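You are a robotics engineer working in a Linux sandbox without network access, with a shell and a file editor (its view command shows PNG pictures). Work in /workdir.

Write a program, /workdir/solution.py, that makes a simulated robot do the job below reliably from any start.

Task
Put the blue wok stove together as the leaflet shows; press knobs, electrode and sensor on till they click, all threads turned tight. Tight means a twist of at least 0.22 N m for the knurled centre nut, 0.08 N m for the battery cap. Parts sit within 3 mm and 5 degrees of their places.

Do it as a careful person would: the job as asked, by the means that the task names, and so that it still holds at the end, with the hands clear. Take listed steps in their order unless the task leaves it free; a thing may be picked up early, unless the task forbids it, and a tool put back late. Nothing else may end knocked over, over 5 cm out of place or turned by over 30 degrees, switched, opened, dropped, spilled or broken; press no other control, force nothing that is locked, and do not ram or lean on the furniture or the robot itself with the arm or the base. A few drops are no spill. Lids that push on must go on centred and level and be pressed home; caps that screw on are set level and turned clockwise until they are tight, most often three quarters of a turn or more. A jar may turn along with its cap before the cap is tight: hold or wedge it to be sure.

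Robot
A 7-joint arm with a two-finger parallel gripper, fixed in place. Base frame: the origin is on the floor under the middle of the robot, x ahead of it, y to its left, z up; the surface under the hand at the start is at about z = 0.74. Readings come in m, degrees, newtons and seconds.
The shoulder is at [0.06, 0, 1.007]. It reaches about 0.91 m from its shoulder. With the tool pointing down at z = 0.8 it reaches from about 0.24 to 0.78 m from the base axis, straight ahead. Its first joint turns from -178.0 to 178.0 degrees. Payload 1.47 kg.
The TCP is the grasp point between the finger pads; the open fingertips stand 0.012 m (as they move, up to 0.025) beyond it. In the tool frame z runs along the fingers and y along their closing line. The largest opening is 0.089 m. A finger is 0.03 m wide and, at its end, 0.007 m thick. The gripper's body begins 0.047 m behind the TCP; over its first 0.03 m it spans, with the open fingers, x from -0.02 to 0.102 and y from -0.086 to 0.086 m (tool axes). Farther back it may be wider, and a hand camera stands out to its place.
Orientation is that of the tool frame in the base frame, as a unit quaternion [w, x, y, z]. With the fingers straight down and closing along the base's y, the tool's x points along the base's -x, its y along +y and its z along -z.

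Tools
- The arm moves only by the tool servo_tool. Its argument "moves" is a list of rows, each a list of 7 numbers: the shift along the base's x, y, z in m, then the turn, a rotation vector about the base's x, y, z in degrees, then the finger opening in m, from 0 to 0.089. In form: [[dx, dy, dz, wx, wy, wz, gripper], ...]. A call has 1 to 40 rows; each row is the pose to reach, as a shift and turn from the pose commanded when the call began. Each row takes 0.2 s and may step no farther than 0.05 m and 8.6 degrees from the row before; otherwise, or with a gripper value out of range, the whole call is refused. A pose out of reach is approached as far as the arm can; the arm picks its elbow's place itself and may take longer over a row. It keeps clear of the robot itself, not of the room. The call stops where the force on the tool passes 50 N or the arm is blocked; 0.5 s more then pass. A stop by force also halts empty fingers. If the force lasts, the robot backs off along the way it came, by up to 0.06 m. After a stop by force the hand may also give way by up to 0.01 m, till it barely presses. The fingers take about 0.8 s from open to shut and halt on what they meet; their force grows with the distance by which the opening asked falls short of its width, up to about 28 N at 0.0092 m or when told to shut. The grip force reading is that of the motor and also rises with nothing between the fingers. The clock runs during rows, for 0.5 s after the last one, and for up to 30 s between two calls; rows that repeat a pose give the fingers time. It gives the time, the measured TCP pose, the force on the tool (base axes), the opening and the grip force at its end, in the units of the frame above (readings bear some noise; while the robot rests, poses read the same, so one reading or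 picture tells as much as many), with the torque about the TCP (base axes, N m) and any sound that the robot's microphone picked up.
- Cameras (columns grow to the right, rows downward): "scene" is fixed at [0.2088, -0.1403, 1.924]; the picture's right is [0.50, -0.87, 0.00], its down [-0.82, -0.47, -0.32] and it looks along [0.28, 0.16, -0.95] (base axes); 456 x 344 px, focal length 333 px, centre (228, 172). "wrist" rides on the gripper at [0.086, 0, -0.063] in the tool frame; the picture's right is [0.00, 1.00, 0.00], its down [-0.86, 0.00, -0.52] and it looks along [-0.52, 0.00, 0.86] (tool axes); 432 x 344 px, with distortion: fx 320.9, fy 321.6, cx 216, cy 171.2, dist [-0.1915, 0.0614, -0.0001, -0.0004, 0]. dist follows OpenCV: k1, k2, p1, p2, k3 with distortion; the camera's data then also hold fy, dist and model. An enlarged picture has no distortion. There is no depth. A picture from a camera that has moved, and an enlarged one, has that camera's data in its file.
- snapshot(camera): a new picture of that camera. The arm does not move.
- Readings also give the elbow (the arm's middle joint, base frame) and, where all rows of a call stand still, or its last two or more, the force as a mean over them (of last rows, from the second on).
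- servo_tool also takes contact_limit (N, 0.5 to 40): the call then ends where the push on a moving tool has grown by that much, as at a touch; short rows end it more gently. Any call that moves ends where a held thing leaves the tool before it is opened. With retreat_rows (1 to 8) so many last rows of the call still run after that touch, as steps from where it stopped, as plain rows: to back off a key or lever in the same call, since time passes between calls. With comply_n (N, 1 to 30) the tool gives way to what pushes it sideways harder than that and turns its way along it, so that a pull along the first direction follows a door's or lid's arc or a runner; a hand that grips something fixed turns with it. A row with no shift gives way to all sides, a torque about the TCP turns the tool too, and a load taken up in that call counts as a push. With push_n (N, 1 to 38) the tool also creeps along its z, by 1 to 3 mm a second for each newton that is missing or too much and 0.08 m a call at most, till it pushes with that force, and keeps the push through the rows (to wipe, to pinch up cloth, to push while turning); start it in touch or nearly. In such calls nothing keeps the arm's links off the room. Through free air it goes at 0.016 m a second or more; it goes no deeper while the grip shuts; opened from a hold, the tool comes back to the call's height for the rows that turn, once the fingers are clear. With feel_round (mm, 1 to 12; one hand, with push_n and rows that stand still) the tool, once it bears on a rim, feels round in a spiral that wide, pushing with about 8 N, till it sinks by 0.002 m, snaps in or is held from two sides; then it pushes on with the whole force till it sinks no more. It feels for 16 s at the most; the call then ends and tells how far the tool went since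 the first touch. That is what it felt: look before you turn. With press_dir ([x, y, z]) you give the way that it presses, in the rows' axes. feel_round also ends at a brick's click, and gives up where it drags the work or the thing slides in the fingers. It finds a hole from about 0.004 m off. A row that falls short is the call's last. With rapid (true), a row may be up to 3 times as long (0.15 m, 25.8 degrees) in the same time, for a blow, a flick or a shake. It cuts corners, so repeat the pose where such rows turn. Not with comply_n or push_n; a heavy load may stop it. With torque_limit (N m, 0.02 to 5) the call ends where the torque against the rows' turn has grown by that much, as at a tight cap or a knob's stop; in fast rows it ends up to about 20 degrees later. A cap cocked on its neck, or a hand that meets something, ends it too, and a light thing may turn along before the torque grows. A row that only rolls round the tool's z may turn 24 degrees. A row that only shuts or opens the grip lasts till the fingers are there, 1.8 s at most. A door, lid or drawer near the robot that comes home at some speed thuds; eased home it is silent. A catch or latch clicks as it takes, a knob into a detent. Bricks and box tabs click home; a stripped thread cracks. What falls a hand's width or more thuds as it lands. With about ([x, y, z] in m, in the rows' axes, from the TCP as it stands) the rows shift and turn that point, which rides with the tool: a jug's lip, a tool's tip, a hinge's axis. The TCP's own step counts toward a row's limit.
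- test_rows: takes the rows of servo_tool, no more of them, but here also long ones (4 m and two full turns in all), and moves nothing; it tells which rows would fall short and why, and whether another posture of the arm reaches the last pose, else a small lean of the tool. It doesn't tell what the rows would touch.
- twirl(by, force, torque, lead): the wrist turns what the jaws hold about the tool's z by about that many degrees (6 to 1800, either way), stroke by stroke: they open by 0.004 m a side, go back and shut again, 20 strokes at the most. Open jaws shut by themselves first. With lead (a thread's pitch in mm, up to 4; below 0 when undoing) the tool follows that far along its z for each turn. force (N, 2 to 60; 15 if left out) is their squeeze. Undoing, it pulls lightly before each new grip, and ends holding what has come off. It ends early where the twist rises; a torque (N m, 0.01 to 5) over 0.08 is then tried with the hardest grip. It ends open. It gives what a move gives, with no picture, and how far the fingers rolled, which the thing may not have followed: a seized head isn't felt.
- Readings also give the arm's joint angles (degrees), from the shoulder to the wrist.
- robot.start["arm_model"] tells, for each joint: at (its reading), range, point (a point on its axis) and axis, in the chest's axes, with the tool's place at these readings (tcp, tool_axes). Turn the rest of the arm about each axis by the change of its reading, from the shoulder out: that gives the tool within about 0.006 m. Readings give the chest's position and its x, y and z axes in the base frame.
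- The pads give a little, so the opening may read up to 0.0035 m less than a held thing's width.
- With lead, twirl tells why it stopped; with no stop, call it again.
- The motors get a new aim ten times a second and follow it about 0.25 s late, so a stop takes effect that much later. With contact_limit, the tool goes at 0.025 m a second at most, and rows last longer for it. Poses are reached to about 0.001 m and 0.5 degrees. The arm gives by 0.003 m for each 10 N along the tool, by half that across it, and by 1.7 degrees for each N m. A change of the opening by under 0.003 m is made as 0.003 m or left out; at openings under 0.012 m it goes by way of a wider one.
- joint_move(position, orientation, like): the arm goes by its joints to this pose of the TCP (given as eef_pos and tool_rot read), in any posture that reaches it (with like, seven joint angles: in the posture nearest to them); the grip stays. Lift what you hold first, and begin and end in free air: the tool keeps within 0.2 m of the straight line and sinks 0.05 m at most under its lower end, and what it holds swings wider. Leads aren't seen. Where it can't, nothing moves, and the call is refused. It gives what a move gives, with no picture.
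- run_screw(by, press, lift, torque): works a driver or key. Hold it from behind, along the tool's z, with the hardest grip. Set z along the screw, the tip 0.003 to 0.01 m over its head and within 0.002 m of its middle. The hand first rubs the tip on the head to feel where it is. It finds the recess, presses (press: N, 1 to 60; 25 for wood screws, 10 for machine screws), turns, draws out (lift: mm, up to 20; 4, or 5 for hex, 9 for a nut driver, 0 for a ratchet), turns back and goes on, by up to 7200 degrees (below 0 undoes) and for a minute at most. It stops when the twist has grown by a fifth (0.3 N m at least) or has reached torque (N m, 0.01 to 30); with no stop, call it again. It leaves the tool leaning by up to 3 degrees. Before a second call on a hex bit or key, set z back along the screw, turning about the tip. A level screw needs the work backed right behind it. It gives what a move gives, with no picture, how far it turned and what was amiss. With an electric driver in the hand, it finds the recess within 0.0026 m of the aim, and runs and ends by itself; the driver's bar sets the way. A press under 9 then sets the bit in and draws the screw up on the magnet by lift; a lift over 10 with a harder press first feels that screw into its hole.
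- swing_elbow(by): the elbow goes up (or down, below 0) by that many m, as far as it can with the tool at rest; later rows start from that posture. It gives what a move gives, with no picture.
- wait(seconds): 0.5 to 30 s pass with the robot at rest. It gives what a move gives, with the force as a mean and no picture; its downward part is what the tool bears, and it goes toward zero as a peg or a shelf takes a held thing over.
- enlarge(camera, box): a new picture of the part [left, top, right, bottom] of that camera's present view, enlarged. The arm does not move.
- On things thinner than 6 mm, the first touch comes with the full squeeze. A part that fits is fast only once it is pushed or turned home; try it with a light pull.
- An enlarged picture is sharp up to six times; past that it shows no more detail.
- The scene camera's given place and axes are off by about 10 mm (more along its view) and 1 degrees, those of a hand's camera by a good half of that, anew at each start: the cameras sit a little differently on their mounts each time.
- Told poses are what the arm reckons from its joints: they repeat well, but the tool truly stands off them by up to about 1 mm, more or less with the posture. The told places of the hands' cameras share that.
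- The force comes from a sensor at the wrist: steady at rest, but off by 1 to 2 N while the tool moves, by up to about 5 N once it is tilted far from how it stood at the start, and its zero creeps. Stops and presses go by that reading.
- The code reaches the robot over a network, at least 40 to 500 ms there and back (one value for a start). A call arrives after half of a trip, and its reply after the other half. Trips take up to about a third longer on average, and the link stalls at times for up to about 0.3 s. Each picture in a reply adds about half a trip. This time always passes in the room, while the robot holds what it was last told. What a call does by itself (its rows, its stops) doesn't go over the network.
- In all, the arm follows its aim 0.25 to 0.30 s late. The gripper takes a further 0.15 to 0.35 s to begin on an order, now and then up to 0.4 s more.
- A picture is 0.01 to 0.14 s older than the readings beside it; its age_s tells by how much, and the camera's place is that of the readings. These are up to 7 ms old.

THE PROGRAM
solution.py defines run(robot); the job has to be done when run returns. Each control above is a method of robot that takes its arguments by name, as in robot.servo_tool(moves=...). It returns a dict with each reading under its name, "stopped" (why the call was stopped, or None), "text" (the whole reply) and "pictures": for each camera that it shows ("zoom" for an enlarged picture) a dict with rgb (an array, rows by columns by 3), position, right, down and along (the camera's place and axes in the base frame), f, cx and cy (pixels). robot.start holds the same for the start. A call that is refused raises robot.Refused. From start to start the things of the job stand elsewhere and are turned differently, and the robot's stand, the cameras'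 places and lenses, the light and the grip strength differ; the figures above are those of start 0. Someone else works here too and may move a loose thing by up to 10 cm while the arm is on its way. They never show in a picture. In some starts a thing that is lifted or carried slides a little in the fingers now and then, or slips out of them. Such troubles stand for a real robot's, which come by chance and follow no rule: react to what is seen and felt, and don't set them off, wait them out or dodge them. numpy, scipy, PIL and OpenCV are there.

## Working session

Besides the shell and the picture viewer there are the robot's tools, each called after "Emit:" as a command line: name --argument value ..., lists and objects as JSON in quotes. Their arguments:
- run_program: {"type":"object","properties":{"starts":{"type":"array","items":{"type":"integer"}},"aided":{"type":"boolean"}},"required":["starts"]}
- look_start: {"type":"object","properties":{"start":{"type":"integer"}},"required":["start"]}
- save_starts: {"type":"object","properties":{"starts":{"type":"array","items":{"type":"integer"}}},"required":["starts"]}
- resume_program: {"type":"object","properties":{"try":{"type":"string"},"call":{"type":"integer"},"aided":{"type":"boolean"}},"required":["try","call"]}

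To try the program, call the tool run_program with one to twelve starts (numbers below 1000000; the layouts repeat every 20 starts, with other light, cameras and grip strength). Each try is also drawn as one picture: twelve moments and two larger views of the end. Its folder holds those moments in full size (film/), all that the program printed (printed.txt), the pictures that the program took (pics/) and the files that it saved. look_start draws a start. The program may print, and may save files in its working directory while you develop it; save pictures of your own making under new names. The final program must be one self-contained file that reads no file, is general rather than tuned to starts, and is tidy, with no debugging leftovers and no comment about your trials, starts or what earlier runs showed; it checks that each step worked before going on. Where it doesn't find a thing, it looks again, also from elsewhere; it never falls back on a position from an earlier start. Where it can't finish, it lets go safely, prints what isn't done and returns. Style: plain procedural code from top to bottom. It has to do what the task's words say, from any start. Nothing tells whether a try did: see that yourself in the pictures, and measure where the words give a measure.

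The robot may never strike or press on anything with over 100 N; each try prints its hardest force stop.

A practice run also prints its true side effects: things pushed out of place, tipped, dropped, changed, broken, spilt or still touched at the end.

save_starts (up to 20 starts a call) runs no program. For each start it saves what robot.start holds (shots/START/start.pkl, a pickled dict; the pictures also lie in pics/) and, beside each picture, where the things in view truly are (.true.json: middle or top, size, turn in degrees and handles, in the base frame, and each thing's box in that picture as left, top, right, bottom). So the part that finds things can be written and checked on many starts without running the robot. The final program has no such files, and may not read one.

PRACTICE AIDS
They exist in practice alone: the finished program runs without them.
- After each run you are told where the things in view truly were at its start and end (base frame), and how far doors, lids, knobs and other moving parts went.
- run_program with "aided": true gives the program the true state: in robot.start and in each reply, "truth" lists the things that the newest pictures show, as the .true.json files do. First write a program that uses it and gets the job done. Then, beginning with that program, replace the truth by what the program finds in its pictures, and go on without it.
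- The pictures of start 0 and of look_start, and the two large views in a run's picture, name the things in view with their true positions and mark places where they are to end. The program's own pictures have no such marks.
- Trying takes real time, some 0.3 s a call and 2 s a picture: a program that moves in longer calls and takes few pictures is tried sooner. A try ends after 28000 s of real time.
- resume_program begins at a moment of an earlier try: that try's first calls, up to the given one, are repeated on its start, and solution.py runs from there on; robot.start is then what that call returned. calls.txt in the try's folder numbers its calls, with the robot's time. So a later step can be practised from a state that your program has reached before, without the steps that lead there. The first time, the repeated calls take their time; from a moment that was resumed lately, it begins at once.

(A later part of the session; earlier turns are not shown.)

Emit:
run_program --starts '[0,1,2,13,10,19]' --aided true

```text
start 0: the program ran to its end; ended at 955 s after 495 calls; force stops 0; side effects: none; picture: runs/033_start0/film.png
truly, at the start (base frame, m): wok stove body middle [0.534, 0.03, 0.792], turned -90.0 degrees; drip pan middle [0.425, 0.277, 0.749], turned -9.0 degrees; air collar middle [0.546, 0.216, 0.749], turned -117.0 degrees; burner body middle [0.652, -0.185, 0.754], turned -91.0 degrees; large flame ring middle [0.417, 0.441, 0.753], turned 102.0 degrees; small flame ring middle [0.668, 0.218, 0.75], turned -83.0 degrees; burner cap middle [0.45, -0.138, 0.748], turned 16.0 degrees; wind shield middle [0.689, 0.395, 0.77], turned 23.0 degrees; igniter battery middle [0.553, -0.138, 0.765], turned -33.0 degrees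; pan support middle [0.644, -0.34, 0.803], turned -15.0 degrees; pan support middle [0.635, -0.375, 0.803], turned -15.0 degrees; pan support middle [0.625, -0.409, 0.803], turned -15.0 degrees; pan support middle [0.616, -0.444, 0.803], turned -15.0 degrees; knurled centre nut middle [0.543, -0.247, 0.75], turned -177.0 degrees; battery cap middle [0.523, -0.339, 0.757], turned 107.0 degrees; valve knob middle [0.346, -0.223, 0.751], turned 158.0 degrees
truly, at the end (base frame, m): wok stove body middle [0.534, 0.03, 0.792], turned -90.0 degrees; drip pan middle [0.425, 0.277, 0.749], turned -9.0 degrees; air collar middle [0.546, 0.216, 0.749], turned -117.0 degrees; burner body middle [0.652, -0.185, 0.754], turned -91.0 degrees; large flame ring middle [0.417, 0.441, 0.753], turned 102.0 degrees; small flame ring middle [0.668, 0.218, 0.75], turned -83.0 degrees; burner cap middle [0.45, -0.138, 0.748], turned 16.0 degrees; wind shield middle [0.561, 0.03, 0.81], turned -2.0 degrees; pan support middle [0.628, 0.098, 0.831], turned 45.0 degrees; pan support middle [0.629, -0.038, 0.831], turned -45.0 degrees; pan support middle [0.395, -0.249, 0.758], turned 95.0 degrees; pan support middle [0.616, -0.444, 0.803], turned -15.0 degrees; knurled centre nut middle [0.543, -0.247, 0.75], turned -177.0 degrees; battery cap middle [0.523, -0.339, 0.757], turned 107.0 degrees; valve knob middle [0.339, -0.214, 0.751], turned 153.0 degrees; valve knob middle [0.452, -0.453, 0.751], turned 56.0 degrees

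start 1: the program ran to its end; ended at 1351 s after 677 calls; force stops 0; side effects: none; picture: runs/033_start1/film.png
truly, at the start (base frame, m): wok stove body middle [0.502, -0.011, 0.792], turned -89.0 degrees; drip pan middle [0.414, 0.239, 0.749], turned -100.0 degrees; air collar middle [0.583, 0.144, 0.749], turned -2.0 degrees; burner body middle [0.563, -0.237, 0.754], turned -75.0 degrees; large flame ring middle [0.416, 0.408, 0.753], turned -91.0 degrees; small flame ring middle [0.71, 0.167, 0.75], turned -104.0 degrees; burner cap middle [0.567, -0.475, 0.748], turned -67.0 degrees; wind shield middle [0.617, 0.33, 0.77], turned -90.0 degrees; igniter battery middle [0.586, -0.39, 0.765], turned 166.0 degrees; pan support middle [0.759, -0.366, 0.803], turned -28.0 degrees; pan support middle [0.742, -0.398, 0.803], turned -28.0 degrees; pan support middle [0.725, -0.43, 0.803], turned -28.0 degrees; pan support middle [0.708, -0.462, 0.803], turned -28.0 degrees; knurled centre nut middle [0.355, -0.34, 0.75], turned -165.0 degrees; spark electrode middle [0.419, -0.323, 0.776], turned -77.0 degrees; battery cap middle [0.538, -0.345, 0.757], turned -7.0 degrees
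truly, at the end (base frame, m): wok stove body middle [0.502, -0.011, 0.792], turned -89.0 degrees; drip pan middle [0.412, 0.239, 0.749], turned -100.0 degrees; air collar middle [0.583, 0.144, 0.749], turned -2.0 degrees; burner body middle [0.563, -0.237, 0.754], turned -75.0 degrees; large flame ring middle [0.416, 0.408, 0.753], turned -91.0 degrees; small flame ring middle [0.71, 0.167, 0.75], turned -104.0 degrees; burner cap middle [0.567, -0.475, 0.748], turned -67.0 degrees; wind shield middle [0.528, -0.011, 0.81], turned -133.0 degrees; igniter battery middle [0.586, -0.39, 0.765], turned 166.0 degrees; pan support middle [0.434, 0.081, 0.831], turned -44.0 degrees; pan support middle [0.599, -0.078, 0.831], turned -44.0 degrees; pan support middle [0.484, 0.151, 0.761], turned 120.0 degrees; pan support middle [0.462, -0.078, 0.831], turned -134.0 degrees; knurled centre nut middle [0.355, -0.34, 0.75], turned -165.0 degrees; spark electrode middle [0.419, -0.323, 0.776], turned -77.0 degrees; battery cap middle [0.538, -0.345, 0.757], turned -7.0 degrees

start 2: the program ran to its end; ended at 462 s after 322 calls; force stops 0; side effects: none; picture: runs/033_start2/film.png
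truly, at the start (base frame, m): wok stove body middle [0.45, -0.35, 0.792], turned -139.0 degrees; drip pan middle [0.512, -0.09, 0.749], turned -141.0 degrees; air collar middle [0.649, -0.3, 0.749], turned 51.0 degrees; burner body middle [0.347, -0.573, 0.754], turned -136.0 degrees; large flame ring middle [0.688, 0.072, 0.753], turned 36.0 degrees; small flame ring middle [0.593, -0.227, 0.75], turned -141.0 degrees; burner cap middle [0.128, -0.535, 0.748], turned 72.0 degrees; wind shield middle [0.757, -0.146, 0.77], turned 54.0 degrees; pan support middle [0.319, -0.68, 0.803], turned -45.0 degrees; pan support middle [0.294, -0.705, 0.803], turned -45.0 degrees; pan support middle [0.268, -0.731, 0.803], turned -45.0 degrees; pan support middle [0.242, -0.756, 0.803], turned -45.0 degrees; knurled centre nut middle [0.034, -0.578, 0.75], turned 23.0 degrees; battery cap middle [0.154, -0.665, 0.757], turned -58.0 degrees; valve knob middle [0.066, -0.438, 0.751], turned -68.0 degrees; valve knob middle [0.361, -0.103, 0.751], turned 167.0 degrees
truly, at the end (base frame, m): wok stove body middle [0.45, -0.35, 0.792], turned -139.0 degrees; drip pan middle [0.512, -0.09, 0.749], turned -141.0 degrees; air collar middle [0.649, -0.3, 0.749], turned 51.0 degrees; burner body middle [0.347, -0.573, 0.754], turned -136.0 degrees; large flame ring middle [0.688, 0.072, 0.753], turned 36.0 degrees; small flame ring middle [0.593, -0.227, 0.75], turned -141.0 degrees; burner cap middle [0.128, -0.535, 0.748], turned 72.0 degrees; wind shield middle [0.467, -0.369, 0.81], turned 4.0 degrees; pan support middle [0.303, -0.403, 0.743], turned -177.0 degrees; pan support middle [0.294, -0.705, 0.803], turned -45.0 degrees; pan support middle [0.268, -0.731, 0.803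], turned -45.0 degrees; pan support middle [0.242, -0.756, 0.803], turned -45.0 degrees; knurled centre nut middle [0.034, -0.578, 0.75], turned 23.0 degrees; battery cap middle [0.154, -0.665, 0.757], turned -58.0 degrees; valve knob middle [0.066, -0.438, 0.751], turned -68.0 degrees; valve knob middle [0.361, -0.103, 0.751], turned 167.0 degrees

start 13: the program ran to its end; ended at 524 s after 319 calls; force stops 0; side effects: none; picture: runs/033_start13/film.png
truly, at the start (base frame, m): wok stove body middle [0.5, 0.043, 0.792], turned -92.0 degrees; drip pan middle [0.401, 0.283, 0.749], turned -97.0 degrees; air collar middle [0.507, 0.259, 0.749], turned -89.0 degrees; burner body middle [0.565, -0.172, 0.754], turned -6.0 degrees; large flame ring middle [0.353, 0.445, 0.753], turned -81.0 degrees; small flame ring middle [0.602, 0.25, 0.75], turned -48.0 degrees; burner cap middle [0.409, -0.158, 0.748], turned 75.0 degrees; wind shield middle [0.674, 0.466, 0.77], turned -29.0 degrees; pan support middle [0.706, -0.295, 0.803], turned -31.0 degrees; pan support middle [0.687, -0.326, 0.803], turned -31.0 degrees; pan support middle [0.669, -0.357, 0.803], turned -31.0 degrees; pan support middle [0.65, -0.388, 0.803], turned -31.0 degrees; knurled centre nut middle [0.278, -0.013, 0.75], turned -73.0 degrees; spark electrode middle [0.409, -0.246, 0.776], turned -88.0 degrees; flame sensor middle [0.411, -0.296, 0.776], turned -88.0 degrees; battery cap middle [0.334, -0.307, 0.757], turned 87.0 degrees
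truly, at the end (base frame, m): wok stove body middle [0.5, 0.043, 0.792], turned -92.0 degrees; drip pan middle [0.401, 0.283, 0.749], turned -97.0 degrees; air collar middle [0.507, 0.259, 0.749], turned -89.0 degrees; burner body middle [0.565, -0.172, 0.754], turned -6.0 degrees; large flame ring middle [0.353, 0.445, 0.753], turned -81.0 degrees; small flame ring middle [0.602, 0.25, 0.75], turned -48.0 degrees; burner cap middle [0.409, -0.158, 0.748], turned 75.0 degrees; wind shield middle [0.526, 0.04, 0.81], turned -41.0 degrees; pan support middle [0.706, -0.295, 0.803], turned -31.0 degrees; pan support middle [0.722, 0.363, 0.761], turned 171.0 degrees; pan support middle [0.597, 0.107, 0.831], turned 43.0 degrees; pan support middle [0.593, -0.03, 0.831], turned -47.0 degrees; knurled centre nut middle [0.278, -0.013, 0.75], turned -73.0 degrees; battery cap middle [0.334, -0.307, 0.757], turned 87.0 degrees; valve knob middle [0.323, -0.157, 0.751], turned -164.0 degrees; valve knob middle [0.533, -0.418, 0.751], turned 7.0 degrees

start 10: the program ran to its end; ended at 372 s after 224 calls; force stops 0; side effects: none; picture: runs/033_start10/film.png
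truly, at the start (base frame, m): wok stove body middle [0.478, 0.135, 0.792], turned -91.0 degrees; drip pan middle [0.425, 0.374, 0.749], turned -112.0 degrees; air collar middle [0.342, 0.494, 0.749], turned 2.0 degrees; burner body middle [0.536, -0.076, 0.754], turned -92.0 degrees; large flame ring middle [0.387, 0.635, 0.753], turned -86.0 degrees; small flame ring middle [0.606, 0.317, 0.75], turned -42.0 degrees; burner cap middle [0.399, -0.031, 0.748], turned 17.0 degrees; wind shield middle [0.718, 0.52, 0.77], turned -136.0 degrees; pan support middle [0.693, -0.202, 0.803], turned -22.0 degrees; pan support middle [0.679, -0.235, 0.803], turned -22.0 degrees; pan support middle [0.665, -0.268, 0.803], turned -22.0 degrees; pan support middle [0.652, -0.302, 0.803], turned -22.0 degrees; knurled centre nut middle [0.418, -0.287, 0.75], turned -164.0 degrees; battery cap middle [0.296, -0.053, 0.757], turned 115.0 degrees; valve knob middle [0.428, -0.12, 0.751], turned 160.0 degrees; valve knob middle [0.385, -0.191, 0.751], turned -167.0 degrees
truly, at the end (base frame, m): wok stove body middle [0.478, 0.135, 0.792], turned -91.0 degrees; drip pan middle [0.425, 0.374, 0.749], turned -112.0 degrees; air collar middle [0.342, 0.494, 0.749], turned 2.0 degrees; burner body middle [0.536, -0.076, 0.754], turned -92.0 degrees; large flame ring middle [0.386, 0.635, 0.753], turned -86.0 degrees; small flame ring middle [0.605, 0.317, 0.75], turned -43.0 degrees; burner cap middle [0.399, -0.031, 0.748], turned 17.0 degrees; wind shield middle [0.505, 0.135, 0.81], turned -101.0 degrees; pan support middle [0.693, -0.202, 0.803], turned -22.0 degrees; pan support middle [0.679, -0.235, 0.803], turned -22.0 degrees; pan support middle [0.552, 0.294, 0.755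], turned 83.0 degrees; pan support middle [0.652, -0.302, 0.803], turned -22.0 degrees; knurled centre nut middle [0.418, -0.287, 0.75], turned -164.0 degrees; battery cap middle [0.296, -0.053, 0.757], turned 115.0 degrees; valve knob middle [0.428, -0.12, 0.751], turned 160.0 degrees; valve knob middle [0.385, -0.191, 0.751], turned -167.0 degrees

start 19: the program ran to its end; ended at 528 s after 331 calls; force stops 0; side effects: none; picture: runs/033_start19/film.png
truly, at the start (base frame, m): wok stove body middle [0.493, 0.095, 0.792], turned 86.0 degrees; drip pan middle [0.423, 0.366, 0.749], turned -19.0 degrees; air collar middle [0.563, 0.306, 0.749], turned -118.0 degrees; burner body middle [0.681, -0.162, 0.754], turned -99.0 degrees; large flame ring middle [0.402, 0.561, 0.753], turned -146.0 degrees; small flame ring middle [0.671, 0.27, 0.75], turned 97.0 degrees; burner cap middle [0.563, -0.091, 0.748], turned 79.0 degrees; wind shield middle [0.651, 0.481, 0.77], turned -168.0 degrees; igniter battery middle [0.74, -0.354, 0.765], turned 161.0 degrees; pan support middle [0.625, -0.262, 0.803], turned -2.0 degrees; pan support middle [0.623, -0.298, 0.803], turned -2.0 degrees; pan support middle [0.622, -0.334, 0.803], turned -2.0 degrees; pan support middle [0.621, -0.37, 0.803], turned -2.0 degrees; knurled centre nut middle [0.426, -0.075, 0.75], turned 138.0 degrees; battery cap middle [0.623, -0.47, 0.757], turned 0.0 degrees; valve knob middle [0.493, -0.131, 0.751], turned 132.0 degrees
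truly, at the end (base frame, m): wok stove body middle [0.493, 0.095, 0.792], turned 86.0 degrees; drip pan middle [0.423, 0.366, 0.749], turned -19.0 degrees; air collar middle [0.563, 0.306, 0.749], turned -118.0 degrees; burner body middle [0.681, -0.162, 0.754], turned -99.0 degrees; large flame ring middle [0.402, 0.561, 0.753], turned -146.0 degrees; small flame ring middle [0.671, 0.27, 0.75], turned 97.0 degrees; burner cap middle [0.563, -0.091, 0.748], turned 79.0 degrees; wind shield middle [0.466, 0.097, 0.81], turned -142.0 degrees; igniter battery middle [0.74, -0.354, 0.765], turned 161.0 degrees; pan support middle [0.394, 0.034, 0.831], turned -139.0 degrees; pan support middle [0.403, 0.17, 0.831], turned 131.0 degrees; pan support middle [0.483, -0.061, 0.765], turned -134.0 degrees; pan support middle [0.621, -0.367, 0.803], turned -1.0 degrees; knurled centre nut middle [0.426, -0.076, 0.75], turned 138.0 degrees; battery cap middle [0.623, -0.47, 0.757], turned 0.0 degrees; valve knob middle [0.493, -0.131, 0.751], turned 132.0 degrees
```

```bash
cd /workdir && ls runs | tail -8 && wc -l src/*.py && cat tmp/exp7.py
```

```text
032_start6
032_start7
033_start0
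033_start1
033_start10
033_start13
033_start19
033_start2
   58 src/dbg.py
   86 src/p0_head.py
  226 src/p1_shapes.py
  387 src/p2_vision.py
  262 src/p3_motion.py
  364 src/p4_survey.py
  730 src/p5_job.py
 2113 total

def run(robot):
    import traceback
    try:
        start_up(robot); look_over_table()
        rng = np.random.default_rng(int(abs(state.things['stove'].frame[0, 3]) * 100))
        for name in ['shield'] + names_of('support'):
            trace('==', name, state.reply['clock'])
            hands = plan(name, seat_of(name))
            if name != 'shield' and hands and grasp(name, hands[0]) and comes_free(35, 15) and still_held(name):
                if name in ('support 1', 'support 3'):
                    spot = free_spots(name)[rng.integers(0, 150)]
                    yaw = bearing(spot[:3, 3]) + 180 + rng.uniform(-140, 140)
                    travel(pose(spot[:3, 3] + [0, 0, 150], axes=hand_axes(yaw, 0)), name)
                    move(pose(spot[:3, 3] + [0, 0, 100], axes=hand_axes(yaw, 0) @ turn([rng.choice([-15, 15]), 0, 0])), 10)
                    state.things[name].frame = state.hand @ state.in_hand
                    set_opening(80); note(robot.wait(seconds=2)); lose_sight_of(name)
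                elif name == 'support 2':
                    state.in_hand = state.in_hand @ step([0, 0, 0, 0, rng.choice([-4.5, 4.5]), 0])
                    put_on_stove(name, hands[1]); trace('  FAKED TILT', fasten(name))
                else:
                    carry(name, hands[1], 26); move(raised(hands[1], 35), 5)
                    state.things[name].frame = state.hand @ state.in_hand
                    set_opening(20); note(robot.wait(seconds=1)); lose_sight_of(name)
            if not any(fit_part(name) for _ in range(6)): trace('FAILED', name); state.things.pop(name, None); continue
            state.fitted.append(name)
        withdraw(); take_last_look()
    except Stop as e: trace('STOP', e)
    except Exception: trace(traceback.format_exc())
    trace('END', state.reply['clock'], 'cpu', round(time.process_time()))
    pickle.dump(_LOG, open('log.pkl', 'wb'))
```

```bash
cd /workdir && cat src/p5_job.py
```

```text
# ---------------------------------------------------------------------------------------------
# The parts, and how to hold them
# ---------------------------------------------------------------------------------------------

def part(seat, entry, band, width, wall=0.0, play=6.0, touch=8.0, give=0.0):
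    """How a kind of part is handled.

    seat, entry: the height of its foot when it is home, and when it first meets the stove.
    band, width: between which heights over its foot it is gripped, and how wide it is there.
    wall: how far from its axis that is, for a part that is held by its wall.
    play: how much wider the fingers open.
    touch: the force in N that ends its way down.  give: how far it then is still to be driven.
    """
    return SimpleNamespace(seat=seat, entry=entry, band=band, width=width, wall=wall, play=play,
                           touch=touch, give=give)


PARTS = {
    "pan": part(46, 104, (5, 18), 5.6, wall=63, touch=4),
    "collar": part(49, 104, (3, 18), 30),
    "burner": part(67, 104, (17, 28), 35.5),
    "nut": part(95, 104, (3, 14), 33.6, play=9, give=8),
    "large ring": part(79, 116, (6, 26), 16.8, wall=52.6, touch=5),
    "small ring": part(83, 116, (8, 20), 56, play=4),
    "burner cap": part(109, 116, (2.5, 13), 42),
    "electrode": part(52.3, 64, (22, 42), 13, give=1.5),
    "sensor": part(52.3, 64, (22, 42), 13, give=1.5),
    "shield": part(40, 108, (34, 60), 5.5, wall=94.85, touch=4),
    "support": part(40, 66, (72, 100), 6, touch=5),
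    FALLEN: part(40, 66, (58, 74), 20, touch=5),
    "battery": part(40, 72, (35, 50), 14.4),
    "battery cap": part(64, 90, (14, 31), 29.6, play=9, give=4),
    "knob": part(47, 60, (4, 19), 33.4, touch=16),
}
TIGHT = {"nut": 0.32, "battery cap": 0.13}
COVERED = ["pan", "collar", "burner", "nut", "battery"]
PITCH = 2.0
SUPPORT_POISE = -7.0
STROKE = 110
ATTEMPTS = 10
LEANS = (0, 7, -7, 14, -14, 20, -20, 26, -26, 32, -32, 38, 44, 50)
SHIFTS = (0, 6, -6, 10, -10)


def spec_of(name):
    return PARTS[kind_of(name)]


def leaflet_order():
    """The parts in the leaflet's order, each with its place on the stove."""
    order = [(name, pose()) for name in ("pan", "collar", "burner", "nut", "large ring",
                                         "small ring", "burner cap")]
    order += [(name, pose((*place, 0))) for name, place in SOCKETS.items()]
    order += [("shield", pose()), *zip(names_of("support"), SLOTS)]
    order += [(name, pose((*TUBE, 0))) for name in ("battery", "battery cap")]
    order += [(name, pose((*place, 0))) for name, place in zip(names_of("knob"), VALVES)]
    return {name: raised(place, spec_of(name).seat) for name, place in order}


PLACES = leaflet_order()


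def seat_of(name):
    return state.things["stove"].frame @ PLACES[name]


def grip_on(spec, lean, side, shift, cant):
    """The hand's pose in the frame of a part that it holds; no finger goes under the band."""
    middle, angle = np.mean(spec.band), np.radians(lean)
    depth = (middle - spec.band[0] - 16 * abs(np.sin(angle))) / np.cos(angle)
    height = middle + (spec.width / 2 + 7) * abs(np.sin(np.radians(cant)))
    return (pose((shift, side * spec.wall, height), axes=hand_axes(0, lean) @ turn([cant, 0, 0]))
            @ pose((0, 0, depth - fingertips(spec.width))))


def pick_opening(spec):
    return spec.width + 14


def rise_over(name):
    """How far the hand must rise from its grip on a part to be clear of it."""
    return state.things[name].form.height - spec_of(name).band[0] + 25


def cloud_near(frame, without):
    cloud = cloud_without(without)
    return cloud[length(cloud[:, :2] - frame[:2, 3]) < 270]


def awkwardness(hand, opening, rise, cloud):
    """A cost for coming down to a pose from a height over it; infinite if that cannot be done."""
    if not (reachable(hand) and reachable(raised(hand, rise))):
        return np.inf
    gap = min(clearance(raised(hand, height), opening, cloud) for height in (0, 30))
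    if gap < 0.7:
        return np.inf
    roll = abs(wrist_roll(hand) - 180)
    stretch = max(0, 15 - spare_reach(raised(hand, rise + 30)))
    return 20 / min(gap, 16) + roll / 120 + max(0, roll - 140) / 5 + stretch / 5


def grips_for(spec, cants):
    """The ways to hold a part, with a cost for leaning and for a small hold, cheapest first."""
    grips = []
    sides, shifts = ((1, -1), [0]) if spec.wall else ([0], SHIFTS)
    for lean, side, shift, cant in grid(LEANS, sides, shifts, cants):
        grip = grip_on(spec, lean, side, shift, cant)
        x, _, z = apply(inverse(grip), grid([0], [0], np.arange(*spec.band, 0.5))).T
        purchase = 0.5 * np.sum((np.abs(x) < 14.5) & (z < fingertips(spec.width)))
        if purchase >= 4:
            grips.append((abs(lean) / 4 + abs(shift) / 4 + abs(cant) + 20 / purchase, grip))
    return sorted(grips, key=lambda item: item[0])


def plan(name, seat, square=False, cants=(0,)):
    """The best hand poses for taking a part and for putting it at a seat, or None."""
    thing, spec = state.things[name], spec_of(name)
    near_thing, near_seat = cloud_near(thing.frame, name), cloud_near(seat, name)
    spins = [pose(yaw=yaw) for yaw in range(0, 360, 5)]
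    if is_flat(name):
        spins = [pose((SUPPORT_POISE, 0, 0), yaw) for yaw in (0, 180)]
    best, best_cost = None, np.inf
    for cost, grip in grips_for(spec, cants)[:1 if square else None]:
        if cost + 5 > best_cost:
            break
        picks, puts = ([frame @ spin @ grip for spin in spins] for frame in (thing.frame, seat))
        pick_costs = np.array([awkwardness(hand, pick_opening(spec), rise_over(name), near_thing)
                               for hand in picks])
        if np.isinf(pick_costs).all():
            continue
        rise = spec.entry - spec.seat + 25
        put_costs = [awkwardness(hand, spec.width + spec.play, rise, near_seat) for hand in puts]
        if square:
            put_costs = np.mean([np.roll(put_costs, n) for n in range(STROKE // 5 + 1)], 0)
        costs = cost + pick_costs[:, None] + put_costs
        if is_flat(name):
            costs[~np.eye(2, dtype=bool)] = np.inf
        if costs.min() < best_cost:
            i, j = np.unravel_index(costs.argmin(), costs.shape)
            best, best_cost = (picks[i], puts[j]), costs.min()
            info = (round(np.degrees(np.arcsin(-grip[0, 2]))), np.sign(grip[1, 3]), round(apply(inverse(grip), [0, 0, np.mean(spec.band)])[0]), round(wrist_roll(picks[i])), round(wrist_roll(puts[j])), round(clearance(picks[i], pick_opening(spec), near_thing), 1), round(clearance(puts[j], spec.width + spec.play, near_seat), 1))  #DBG
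    trace('  plan', name, best and [float(x) for x in info], round(best_cost, 1))  #DBG
    return best


def free_spots(name):
    """Poses on the table for a part to stand at, first those most clear and in easy reach."""
    thing = state.things[name]
    places = grid(spread(700, 15), spread(700, 15)) + SHOULDER[:2]
    table_top = cv2.convexHull(state.first_places)
    places = places[[cv2.pointPolygonTest(table_top, tuple(place), False) > 0 for place in places]]
    room = cKDTree(cloud_without(name)[:, :2]).query(places)[0] - thing.form.radius
    costs = (3 * np.maximum(90 - room, 0) + np.abs(length(places - SHOULDER[:2]) - 450) / 2
             + length(places - thing.frame[:2, 3]) / 10)
    return [pose((*place, TABLE)) for place in places[np.argsort(costs)[:150]]]


# ---------------------------------------------------------------------------------------------
# Picking up and putting down
# ---------------------------------------------------------------------------------------------

def look_at(name, margin=10.0):
    thing = state.things[name]
    return look(apply(thing.frame, thing.form.hull), margin)


def lose_sight_of(name):
    """Forget where a thing is, but keep where to look for it first."""
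    state.last_seen = state.things.pop(name).frame[:3, 3]
    trace('  LOST', name, state.last_seen, peek(name))  #DBG


def go_beside(name, frame):
    """Bring the camera to where it sees the face of a support."""
    middle = apply(frame, state.things[name].form.middle)
    hand = min((viewpoint(middle, 230, heading(frame[:3, 0]) + side, 0) for side in (90, -90)),
               key=lambda hand: abs(wrist_roll(hand) - 180) - 2 * min(0, spare_reach(hand)))
    travel(within_reach(hand))


def inspect(name, seat):
    """Measure how a part stands at a seat, where it may lean or ride up; tells if it is there."""
    thing, flat = state.things[name], is_flat(name)
    thing.frame = seat
    shot = look_at(name, 14)
    others = neighbours(name, seat)
    guesses = [seat @ step([0, 0, 0, 0, angle, 0]) for angle in spread(15 if flat else 0, 1)]
    found = []
    for heights in ([0], range(4, 16, 2 if flat else 1)):
        shifts = grid(spread(5 if flat else 3, 1), spread(3, 1), heights) @ seat[:3, :3].T
        frame = best_pose(thing.form, guesses, [shot], others, shifts)
        frame = fit(thing.form, frame, [shot], (2, 2, 0, 2, 2, 1 if flat else 0), others)
        found.append((frame, agreement(thing.form, frame, [shot], others)[0]))
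    home, riding = found
    thing.frame, score = riding if riding[1] > 1.15 * home[1] + 0.02 else home
    trace('  ended' if length((seat - seat_of(name))[:3, 3]) < 5 else '  side', apply(thing.frame, thing.form.middle) - apply(seat, thing.form.middle), round(tilt(thing.frame), 1), round(score, 2), truth_gap(name, thing.frame))  #DBG
    keep(shot, name + ' ended', [(thing.form, thing.frame)])  #DBG
    return score > 0.25


def inspect_from_behind(name, seat):
    """Take a second look at a part, from the other side."""
    middle = apply(seat, state.things[name].form.middle)
    hands = [viewpoint(middle, 250, hand_yaw(state.hand) + angle, 0) for angle in (180, 120, -120)]
    hand = next(filter(reachable, hands), None)
    return hand is not None and travel(hand) and inspect(name, seat)


def take_hold(name, hand):
    """Come down on a part, see exactly where it is, and shut the fingers on it."""
    thing, spec = state.things[name], spec_of(name)
    grip = inverse(thing.frame) @ hand
    state.asked = pick_opening(spec)
    if is_flat(name) and tilt(thing.frame) < 1:
        go_beside(name, thing.frame)
        if not inspect(name, thing.frame):
            return False
    if not travel(raised(thing.frame @ grip, rise_over(name))):
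        return False
    shot = look_at(name)
    others = neighbours(name, thing.frame)
    if is_flat(name):
        frame = fit(thing.form, thing.frame, [shot], (0, 2, 0, 0, 0, 2), others)
    else:
        yaws = spread(12, 3) if has_toppled(thing.frame) else (0,)
        frame, _ = settle(thing.form, thing.frame, [shot], others, 5, 0.7, yaws)
    score = agreement(thing.form, frame, [shot], others)[0]
    trace('  hover', vec(inverse(thing.frame) @ frame)[[0, 1, 5]], round(score, 2), truth_gap(name, frame))  #DBG
    keep(shot, name + ' hover', [(thing.form, frame)])  #DBG
    if score < 0.2:
        return False
    thing.frame, hand = frame, frame @ grip
    move_exactly(raised(hand, rise_over(name) - 20))
    move(hand, 4, contact_limit=7)
    trace('  down', vec(inverse(hand) @ state.hand), state.force)  #DBG
    if arrived(hand, 3):
        state.slipped = False
        set_opening(0)
        state.shut_on = state.opening
        trace('  shut', round(state.opening, 1), state.force)  #DBG
        if holding() and abs(state.opening - spec.width) < 4:
            return True
    let_go(name)
    return False


def let_go(name, play=None):
    spec = spec_of(name)
    set_opening(max(spec.width, state.opening if holding() else 0) + (play or spec.play))
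    if name == FALLEN:
        move(state.hand @ pose((0, 0, -20)), 5)
    move(within_reach(raised(state.hand, rise_over(name))), 10)


def pads():
    return state.hand @ pose((0, 0, 15))


def grasp(name, hand):
    """Take hold of a part, and note how it sits in the fingers."""
    if not take_hold(name, hand):
        lose_sight_of(name)
        return False
    thing = state.things[name]
    state.taken_from = thing.frame
    if is_flat(name):
        in_hand = inverse(state.hand) @ thing.frame
        face = [0, np.sign(in_hand[1, 1]), 0]
        up = in_hand[:3, 2] * [1, 0, 1] / length(in_hand[[0, 2], 2])
        state.in_hand = pose(in_hand[:3, 3] * [1, 0, 1], axes=np.c_[np.cross(face, up), face, up])
    else:
        shot = look_at(name)
        others = neighbours(name, thing.frame)
        dragged = 8 if spec_of(name).wall else 2
        thing.frame, _ = settle(thing.form, thing.frame, [shot], others, dragged, 0.5)
        state.in_hand = inverse(state.hand) @ thing.frame
        seen, _ = fit_held(name, shot, thing.frame)
        state.seen_in_hand = inverse(state.hand) @ seen
        score = _  #DBG
        trace('  held', vec(inverse(state.taken_from) @ thing.frame)[:2], 'free', vec(state.seen_in_hand @ inverse(state.in_hand)), round(score, 2))  #DBG
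        keep(shot, name + ' held', [(thing.form, thing.frame)])  #DBG
    return True


def comes_free(height, force):
    """Lift what is held, unless it is fast; then the hand goes back to where it was."""
    begin = state.hand
    stopped = move(raised(begin, height), height / 7, contact_limit=force)["stopped"]
    fast = holding() and bool(stopped or state.hand[2, 3] < begin[2, 3] + height / 2)
    if fast:
        trace('  fast after', round(state.hand[2, 3] - begin[2, 3], 1), state.force)  #DBG
        move(begin, 2, contact_limit=force + 5)
    return not fast


def still_held(name):
    """Whether a part is still between the fingers."""
    state.things[name].frame = state.hand @ state.in_hand
    if not holding():
        lose_sight_of(name)
    return holding()


def fit_held(name, shot, guess):
    """The pose near a guess, and its agreement, of a part that can slide between the pads."""
    form = state.things[name].form
    others = neighbours(name, guess)
    frame = fit(form, guess, [shot], (3, 1, 3, 1, 3, 1), others, pads(), reaches=(8, 5, 3, 2))
    return frame, float(agreement(form, frame, [shot], others)[0])


def measure_slide(name, view):
    """See how far a part has slid in the fingers since it was last looked at."""
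    thing = state.things[name]
    before = state.hand @ state.seen_in_hand
    swung = [pads() @ step([0, 0, 0, 0, angle, 0]) @ inverse(pads()) @ before
             for angle in spread(12, 3)]
    shifts = grid(spread(7, 0.7), [0], np.arange(-4, 15, 0.7)) @ state.hand[:3, :3].T
    thing.frame = best_pose(thing.form, swung, [view], neighbours(name, before), shifts)
    shot = look(np.vstack([apply(frame, thing.form.hull) for frame in (before, thing.frame)]), 8)
    unmoved, slid = fit_held(name, shot, before), fit_held(name, shot, thing.frame)
    seen = slid[0] if slid[1] > 1.1 * unmoved[1] + 0.02 else unmoved[0]
    slide = inverse(state.hand) @ seen @ inverse(state.seen_in_hand)
    if length((seen - before)[:3, 3]) > 0.8 or length(turn_between(before, seen)) > 0.8:
        state.in_hand, state.seen_in_hand = slide @ state.in_hand, slide @ state.seen_in_hand
< truncated lines 327-371 >
...part to where it hangs over a seat that lies some depth down."""
    arrived_there = travel(raised(hand, depth + (36 if is_flat(name) else 22)), name)
    return still_held(name) and arrived_there


def lower(name, seat, depth, give=0.0):
    """Let a held part down to a seat, trying all round it if the part meets a rim.

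    The camera sees only the edge of a held support and cannot tell how far it has slid, so that
    counts as seated as soon as its foot is surely under the rim.
    """
    unseen_slide, slack = (28, depth - 2) if is_flat(name) else (0, 2.5)
    for attempt, aim in enumerate(feeling_pattern(name, seat)):
        if attempt and not is_flat(name):
            measure_slide(name, look())
        hand = hand_for(name, aim)
        move_exactly(raised(hand, depth + 3 + unseen_slide))
        for _ in range(2):
            if not holding() or state.hand[2, 3] < hand[2, 3] + give + 2.5:
                break
            move(raised(hand, -4), 2, contact_limit=spec_of(name).touch)
        height = state.hand[2, 3] - hand[2, 3] - give
        trace('  lowered', np.round((inverse(seat) @ aim)[:3, 3], 1) + 0.0, vec(inverse(hand) @ state.hand)[:2], round(height, 1), state.force)  #DBG
        if not still_held(name):
            return False
        if height < slack:
            return True
        move(raised(state.hand, hand[2, 3] + depth + 6 + unseen_slide - state.hand[2, 3]), 5)
    return False


def set_down(name, seat, hand):
    """Put a held part on the table or back in its stand, and let go of it."""
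    in_stand = seat[2, 3] > TABLE + 4 and not has_toppled(seat)
    if not (grip_unchanged() and carry(name, hand, 22 if in_stand else 6)):
        if holding():
            ease_down(name, hand)
        return
    if not is_flat(name):
        measure_slide(name, look())
    if not (in_stand and lower(name, seat, 22)) and holding():
        hand = hand_for(name, seat)
        move_exactly(raised(hand, max(10, state.hand[2, 3] - hand[2, 3] - 18)))
        move(raised(hand, -4), 2, contact_limit=spec_of(name).touch)
    if name in state.things and still_held(name):
        let_go(name)
        remember(name, seat)


def ease_down(name, hand):
    """Lower a part that hangs askew in the fingers until it touches, and let go of it there."""
    trace('  EASE DOWN', state.opening)  #DBG
    hanging = 2 * state.things[name].form.radius
    if length((state.hand - hand)[:2, 3]) > 10:
        state.in_hand, state.shut_on = pose((0, 0, hanging)) @ state.in_hand, state.opening
        travel(raised(hand, hanging + 20), name)
    move(raised(state.hand, hand[2, 3] - state.hand[2, 3]), 5, contact_limit=10)
    state.things[name].frame = hand @ state.in_hand
    let_go(name, play=25)
    lose_sight_of(name)


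def transfer(name, seat, pick, put):
    """Take a part with the hand at one pose, and set it down at a seat with the hand at another."""
    if grasp(name, pick):
        if not comes_free(35, 15):
            let_go(name)
        elif still_held(name):
            set_down(name, seat, put)


def bring_nearer(name):
    """Move a part to where the hand can take it squarely."""
    spot = free_spots(name)[0]
    hands = plan(name, spot, cants=(0, 3, -3, 5, -5))
    if hands:
        transfer(name, spot, *hands)


def hand_on_table(name, frame, side, lean):
    """The hand's pose on a toppled part, with the fingertips' lowest point just over the table."""
    spec, hand = spec_of(name), pose(axes=hand_axes(heading(frame[:3, 2]) + side, lean))
    x, y, _ = apply(frame, [0, 0, np.mean(spec.band)])
    lowest = apply(hand, [-16 * np.sign(lean), 0, fingertips(spec.width)])
    return pose([x, y, TABLE + 1.5] - lowest) @ hand


def stand_up(name, uprights):
    """Stand a toppled part at one of some poses, gripped from over its top on the robot's side.

    A part that does not lie right for this is first laid down so that it does.
    """
    thing, cloud = state.things[name], cloud_without(name)
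    frame, top = thing.frame, heading(thing.frame[:3, 2])

    def cost(*hands):
        return sum(awkwardness(hand, pick_opening(spec_of(name)), 45, cloud) for hand in hands)

    def laid(spot, angle=0):
        here = pose((*apply(frame, thing.form.middle)[:2], 0), top)
        return pose((*spot[:2, 3], 0), bearing(spot[:3, 3]) + 180 + angle) @ inverse(here) @ frame

    def best_way(picks, seats):
        ways = [(seat, pick, seat @ inverse(frame) @ pick) for pick in picks for seat in seats]
        way = min(ways, key=lambda way: cost(*way[1:]))
        return way if np.isfinite(cost(*way[1:])) else None

    way = None
    if abs(wrap(top - bearing(frame[:3, 3]))) > 150:
        way = best_way([hand_on_table(name, frame, 0, lean) for lean in (45, 51, 57)], uprights)
    if way is None:
        spot = min(free_spots(name), key=lambda spot: cost(hand_on_table(name, laid(spot), 0, 51)))
        way = best_way([hand_on_table(name, frame, side, lean)
                        for side, lean in ((0, 15), (0, 30), (0, -30), (180, -15), (180, 30))],
                       [laid(spot, angle) for angle in (0, 22, -22)])
    trace('  STAND UP', way and (round(tilt(way[0])), way[0][:2, 3], round(180 - tilt(way[1])), round(cost(*way[1:]), 1)), round(wrap(heading(frame[:3, 2]) - bearing(frame[:3, 3]))))  #DBG
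    if way:
        transfer(name, *way)


def recover_round_part(name):
    """Stand a toppled probe in its socket, or another round part on the table."""
    place = raised(seat_of(name), spec_of(name).give) if name in SOCKETS else free_spots(name)[0]
    stand_up(name, [place @ pose(yaw=yaw) for yaw in range(0, 360, 10)])


def recover_support(name):
    """Stand a fallen support in the rack, or as deep in its own slot as the shield allows."""
    state.things[FALLEN] = state.things.pop(name)
    in_rack = [state.things["rack"].frame @ place @ pose(yaw=yaw)
               for place in open_rack_places() for yaw in (0, 180)]
    stand_up(FALLEN, in_rack + [raised(seat_of(name), 14)])
    if FALLEN in state.things:
        frame = state.things.pop(FALLEN).frame
        remember(name, seat_of(name) if frame[2, 3] > seat_of(name)[2, 3] else frame)


# ---------------------------------------------------------------------------------------------
# Fitting and fastening
# ---------------------------------------------------------------------------------------------

def put_on_stove(name, hand):
    """Set a held part on its place; it is still held afterwards, unless it has slipped out."""
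    spec = spec_of(name)
    depth = spec.entry - spec.seat
    if not carry(name, hand, depth):
        state.stove_in_doubt = grip_unchanged()
        return False
    view = look()
    stove = stove_from_here(view)
    if stove is None:
        return False
    if not is_flat(name):
        measure_slide(name, view)
    if name in TIGHT and off_centre(name):
        return False
    return lower(name, stove @ PLACES[name], depth, spec.give)


def straighten(name):
    """Set a held support that leans in its slot upright, without taking it out."""
    hand = hand_for(name, seat_of(name))
    move(raised(hand, 6), 2, contact_limit=15)
    move(raised(hand, -4), 2, contact_limit=spec_of(name).touch)
    trace('  STRAIGHTENED', vec(inverse(hand) @ state.hand), state.force)  #DBG
    return still_held(name)


def push_till_click(forces):
    """Push straight down, harder each time, until the part clicks home."""
    begin = state.hand
    for attempt, force in enumerate(forces):
        if not state.clicked:
            if attempt:
                move(raised(begin, 2), 5)
            move(raised(begin, -32), 0.9 if attempt else 1.5, contact_limit=force)
            trace('  pushed', force, round(state.hand[2, 3] - TABLE, 1), state.force)  #DBG
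    return state.clicked


def upright_hands(place, opening):
    """The poses all round of a hand that points straight down with its fingertips at a place."""
    return [raised(pose(place, yaw, DOWN), fingertips(opening)) for yaw in range(0, 360, 5)]


def press_knob(name):
    """Press a knob home with the tips of the shut fingers."""
    thing = state.things[name]
    cloud = cloud_near(thing.frame, name)
    hand = min(upright_hands(apply(thing.frame, [0, 0, thing.form.height]), 0),
               key=lambda hand: awkwardness(raised(hand, -3), 0, 30, cloud))
    set_opening(0)
    return travel(raised(hand, 8)) and push_till_click((36, 40))


def start_thread(name):
    """Turn a held nut or cap under a light push, until a pull shows that its thread has taken."""
    begin = state.hand
    for _ in range(3):
        move(state.hand @ pose(yaw=STROKE), push_n=4, torque_limit=TIGHT[name])
        trace('  started', round(state.hand[2, 3] - begin[2, 3], 1), round(wrap(hand_yaw(begin) - hand_yaw(state.hand))), state.force, state.reply['stopped'])  #DBG
        if not comes_free(7, 9):
            return True
        move_exactly(raised(begin, 2))
    return False


def screw_tight(name):
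    """Turn a held nut or cap clockwise, stroke by stroke, until it twice resists the full twist."""
    spec, begin = spec_of(name), state.hand
    if not start_thread(name):
        return False
    begin = raised(begin, state.hand[2, 3] - begin[2, 3])
    left = max(0, apply(state.hand, state.in_hand[:3, 3])[2] - seat_of(name)[2, 3])
    turned_by, stops = 0.0, 0
    for _ in range(round(360 * spec.give / PITCH / STROKE) + 8):
        set_opening(spec.width + spec.play)
        move_exactly(raised(begin, -min(PITCH * turned_by / 360, left)))
        reply = note(state.robot.twirl(by=STROKE, force=20, torque=TIGHT[name], lead=PITCH))
        turned_by += wrap(hand_yaw(begin) - hand_yaw(state.hand))
        stops = stops + 1 if "torque" in (reply["stopped"] or "") else 0
        if stops == 2:
            break
    set_opening(spec.width + spec.play)
    trace('  screwed', round(turned_by + STROKE), stops, round(left, 1))  #DBG
    return stops == 2


def sits_right(name):
    """Look at a part that has been let go, and tell whether it is at its place."""
    thing = state.things[name]
    if is_flat(name):
        go_beside(name, seat_of(name))
    stove = stove_from_here(look())
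    seat = seat_of(name) if stove is None else stove @ PLACES[name]
    if not (inspect(name, seat) or inspect_from_behind(name, seat)):
        lose_sight_of(name)
        return False
    gap = apply(thing.frame, thing.form.middle) - apply(seat, thing.form.middle)
    upright = tilt(thing.frame) < (2 if is_flat(name) else 3.5)
    return length(gap[:2]) < 2.7 and abs(gap[2]) < 3 and upright


def fasten(name):
    """Let go of a part that has been put on, after making it fast in its own way."""
    state.clicked = False
    if name in TIGHT:
        fast = screw_tight(name)
    else:
        fast = name not in SOCKETS or push_till_click((25, 35))
    if not fast and holding():
        return False
    let_go(name)
    if kind_of(name) == "knob":
        fast = press_knob(name)
        move(raised(state.hand, 25), 10)
        set_opening(60)
    if fast and (name in SOCKETS or kind_of(name) == "knob"):
        state.things[name].frame = seat_of(name)
        return True
    return sits_right(name) and fast


def has_landed_on_seat(name):
    """Whether a part that went missing over its seat has come down on it."""
    seat = seat_of(name)
    if state.last_seen is not None and length(state.last_seen[:2] - seat[:2, 3]) < 30:
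        remember(name, seat)
        if not inspect_from_behind(name, seat):
            del state.things[name]
    if name not in state.things: raise Stop(name)  #DBG
    return name in state.things


def fit_part(name):
    """One attempt at taking a part, putting it on the stove and fastening it there."""
    if state.stove_in_doubt and not find_stove_again():
        return False
    if not (locate(name) or has_landed_on_seat(name)):
        return False
    if has_toppled(state.things[name].frame):
        recover = recover_support if is_flat(name) else recover_round_part
        recover(name)
        return False
    hands = plan(name, seat_of(name), square=name in TIGHT)
    if hands is None:
        bring_nearer(name)
        return False
    if not grasp(name, hands[0]):
        return False
    from_seat = length((state.taken_from - seat_of(name))[:2, 3])
    if is_flat(name) and from_seat < 12:
        placed = straighten(name)
    elif comes_free(35, 15):
        placed = still_held(name) and put_on_stove(name, hands[1])
    else:
        placed = from_seat < 4
    if placed and fasten(name):
        return True
    if holding() and grip_unchanged() and not comes_free(35, 15):
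        let_go(name)
    elif name in state.things and state.asked == 0 and still_held(name):
        set_down(name, state.taken_from, hands[0])
    return False


def assemble():
    """Fit the parts in the leaflet's order, as far as that succeeds."""
    for name in PLACES:
        trace('==', name, state.reply['clock'])  #DBG
        if not any(fit_part(name) for _ in range(ATTEMPTS)):
            return
        state.fitted.append(name)


def take_last_look():
    """Look down on the stove, and strike off the parts that should show there but do not."""
    middle = apply(state.things["stove"].frame, [-50, 0, 50])
    state.asked = WIDE_OPEN
    if travel(within_reach(viewpoint(middle, 420, bearing(middle) + 180, 31.2))):
        shots = [ready(picture) for picture in quarter_pictures()]
        for name in [name for name in state.fitted if name not in COVERED]:
            form, seat = state.things[name].form, seat_of(name)
            _, score = settle(form, seat, shots, neighbours(name, seat), 2, 1)
            trace('  last', name, round(score, 2), vec(inverse(seat) @ _)[:2], truth_gap(name, seat))  #DBG
            if score < 0.1:
                state.fitted.remove(name)


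def withdraw():
    """Put down whatever is still held, and take the hand clear."""
    if holding():
        move(raised(state.hand, TABLE + 25 - state.hand[2, 3]), 5, contact_limit=8)
        set_opening(state.opening + 8)
    rise_clear()


def start_up(robot):
    state.robot, state.things, state.fitted = robot, {}, []
    state.offset, state.calibration, state.asked = np.zeros(3), np.eye(4), WIDE_OPEN
    state.last_seen = None
    state.stove_in_doubt = state.clicked = state.slipped = False
    wrist = robot.start["pictures"]["wrist"]
    state.picture_size, state.focal = np.array(wrist["rgb"].shape[1::-1], float), wrist["f"]
    note(robot.start)


def run(robot):
    start_up(robot)
    try:
        if look_over_table():
            assemble()
    except robot.Refused as refusal:
        print("The robot refused a call:", refusal)
    withdraw()
    if state.fitted:
        take_last_look()
    undone = [name for name in PLACES if name not in state.fitted]
    print("Not done: " + ", ".join(undone) if undone else "The stove is put together.")
    finale()  #DBG
```

```bash
cd /workdir && sed -n 325,374p src/p5_job.py
```

```text
    if length((seen - before)[:3, 3]) > 0.8 or length(turn_between(before, seen)) > 0.8:
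        state.in_hand, state.seen_in_hand = slide @ state.in_hand, slide @ state.seen_in_hand
    thing.frame = state.hand @ state.in_hand
    trace('  slide', vec(pose((0, 0, -15)) @ slide @ pose((0, 0, 15))), round(unmoved[1], 2), round(slid[1], 2), truth_gap(name, thing.frame))  #DBG
    keep(shot, name + ' carried', [(thing.form, seen)])  #DBG


def stove_from_here(view):
    """The stove's pose as a picture from close by shows it, or None if it has been moved."""
    stove = state.things["stove"]
    others = neighbours("stove", stove.frame)
    nudges = grid(spread(2, 0.5), spread(2, 0.5), [0])
    frame = best_pose(stove.form, [stove.frame], [view], others, nudges)
    frame = fit(stove.form, frame, [view], (1, 1, 0, 0, 0, 0.1), others, pose(state.hand[:3, 3]))
    shifts = grid(spread(105, 3), spread(105, 3), [0])
    scores = agreement(stove.form, frame, [view], others, shifts)
    here, elsewhere = scores[length(shifts) < 1].max(), scores[length(shifts) > 5].max()
    trace('  stove', vec(inverse(stove.frame) @ frame)[[0, 1, 5]], round(here, 2), round(here / elsewhere, 2))  #DBG
    keep(view, 'stove', [(stove.form, frame)])  #DBG
    state.stove_in_doubt = here < 1.2 * elsewhere
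    return None if state.stove_in_doubt else frame


def feeling_pattern(name, seat):
    """The poses round its seat at which a part is tried in turn, if it meets a rim."""
    if is_flat(name):
        return [seat @ pose((x - 1, y, 0))
                for y in (0, 2, -2) for x in sorted(spread(15, 3), key=abs)]
    return [seat] * 2 + [pose(radius * towards(hand_yaw(state.hand) + angle)) @ seat
                         for radius in (1.3, 2.6, 3.9) for angle in (0, 180, 90, 270)]


def hand_for(name, seat):
    """The hand's pose that brings a held part to a seat; a round part keeps its turn."""
    if not is_flat(name):
        seat = seat @ pose(yaw=heading((inverse(seat) @ state.hand @ state.in_hand)[:3, 0]))
    return seat @ inverse(state.in_hand)


def off_centre(name):
    """Whether a part sits so askew in the fingers that the wrist cannot turn it on its axis."""
    middle = apply(state.in_hand, state.things[name].form.middle)
    return length(middle[:2]) > 1.5 or tilt(state.in_hand) < 177.5


def carry(name, hand, depth):
    """Take a held part to where it hangs over a seat that lies some depth down."""
    arrived_there = travel(raised(hand, depth + (36 if is_flat(name) else 22)), name)
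    return still_held(name) and arrived_there
```

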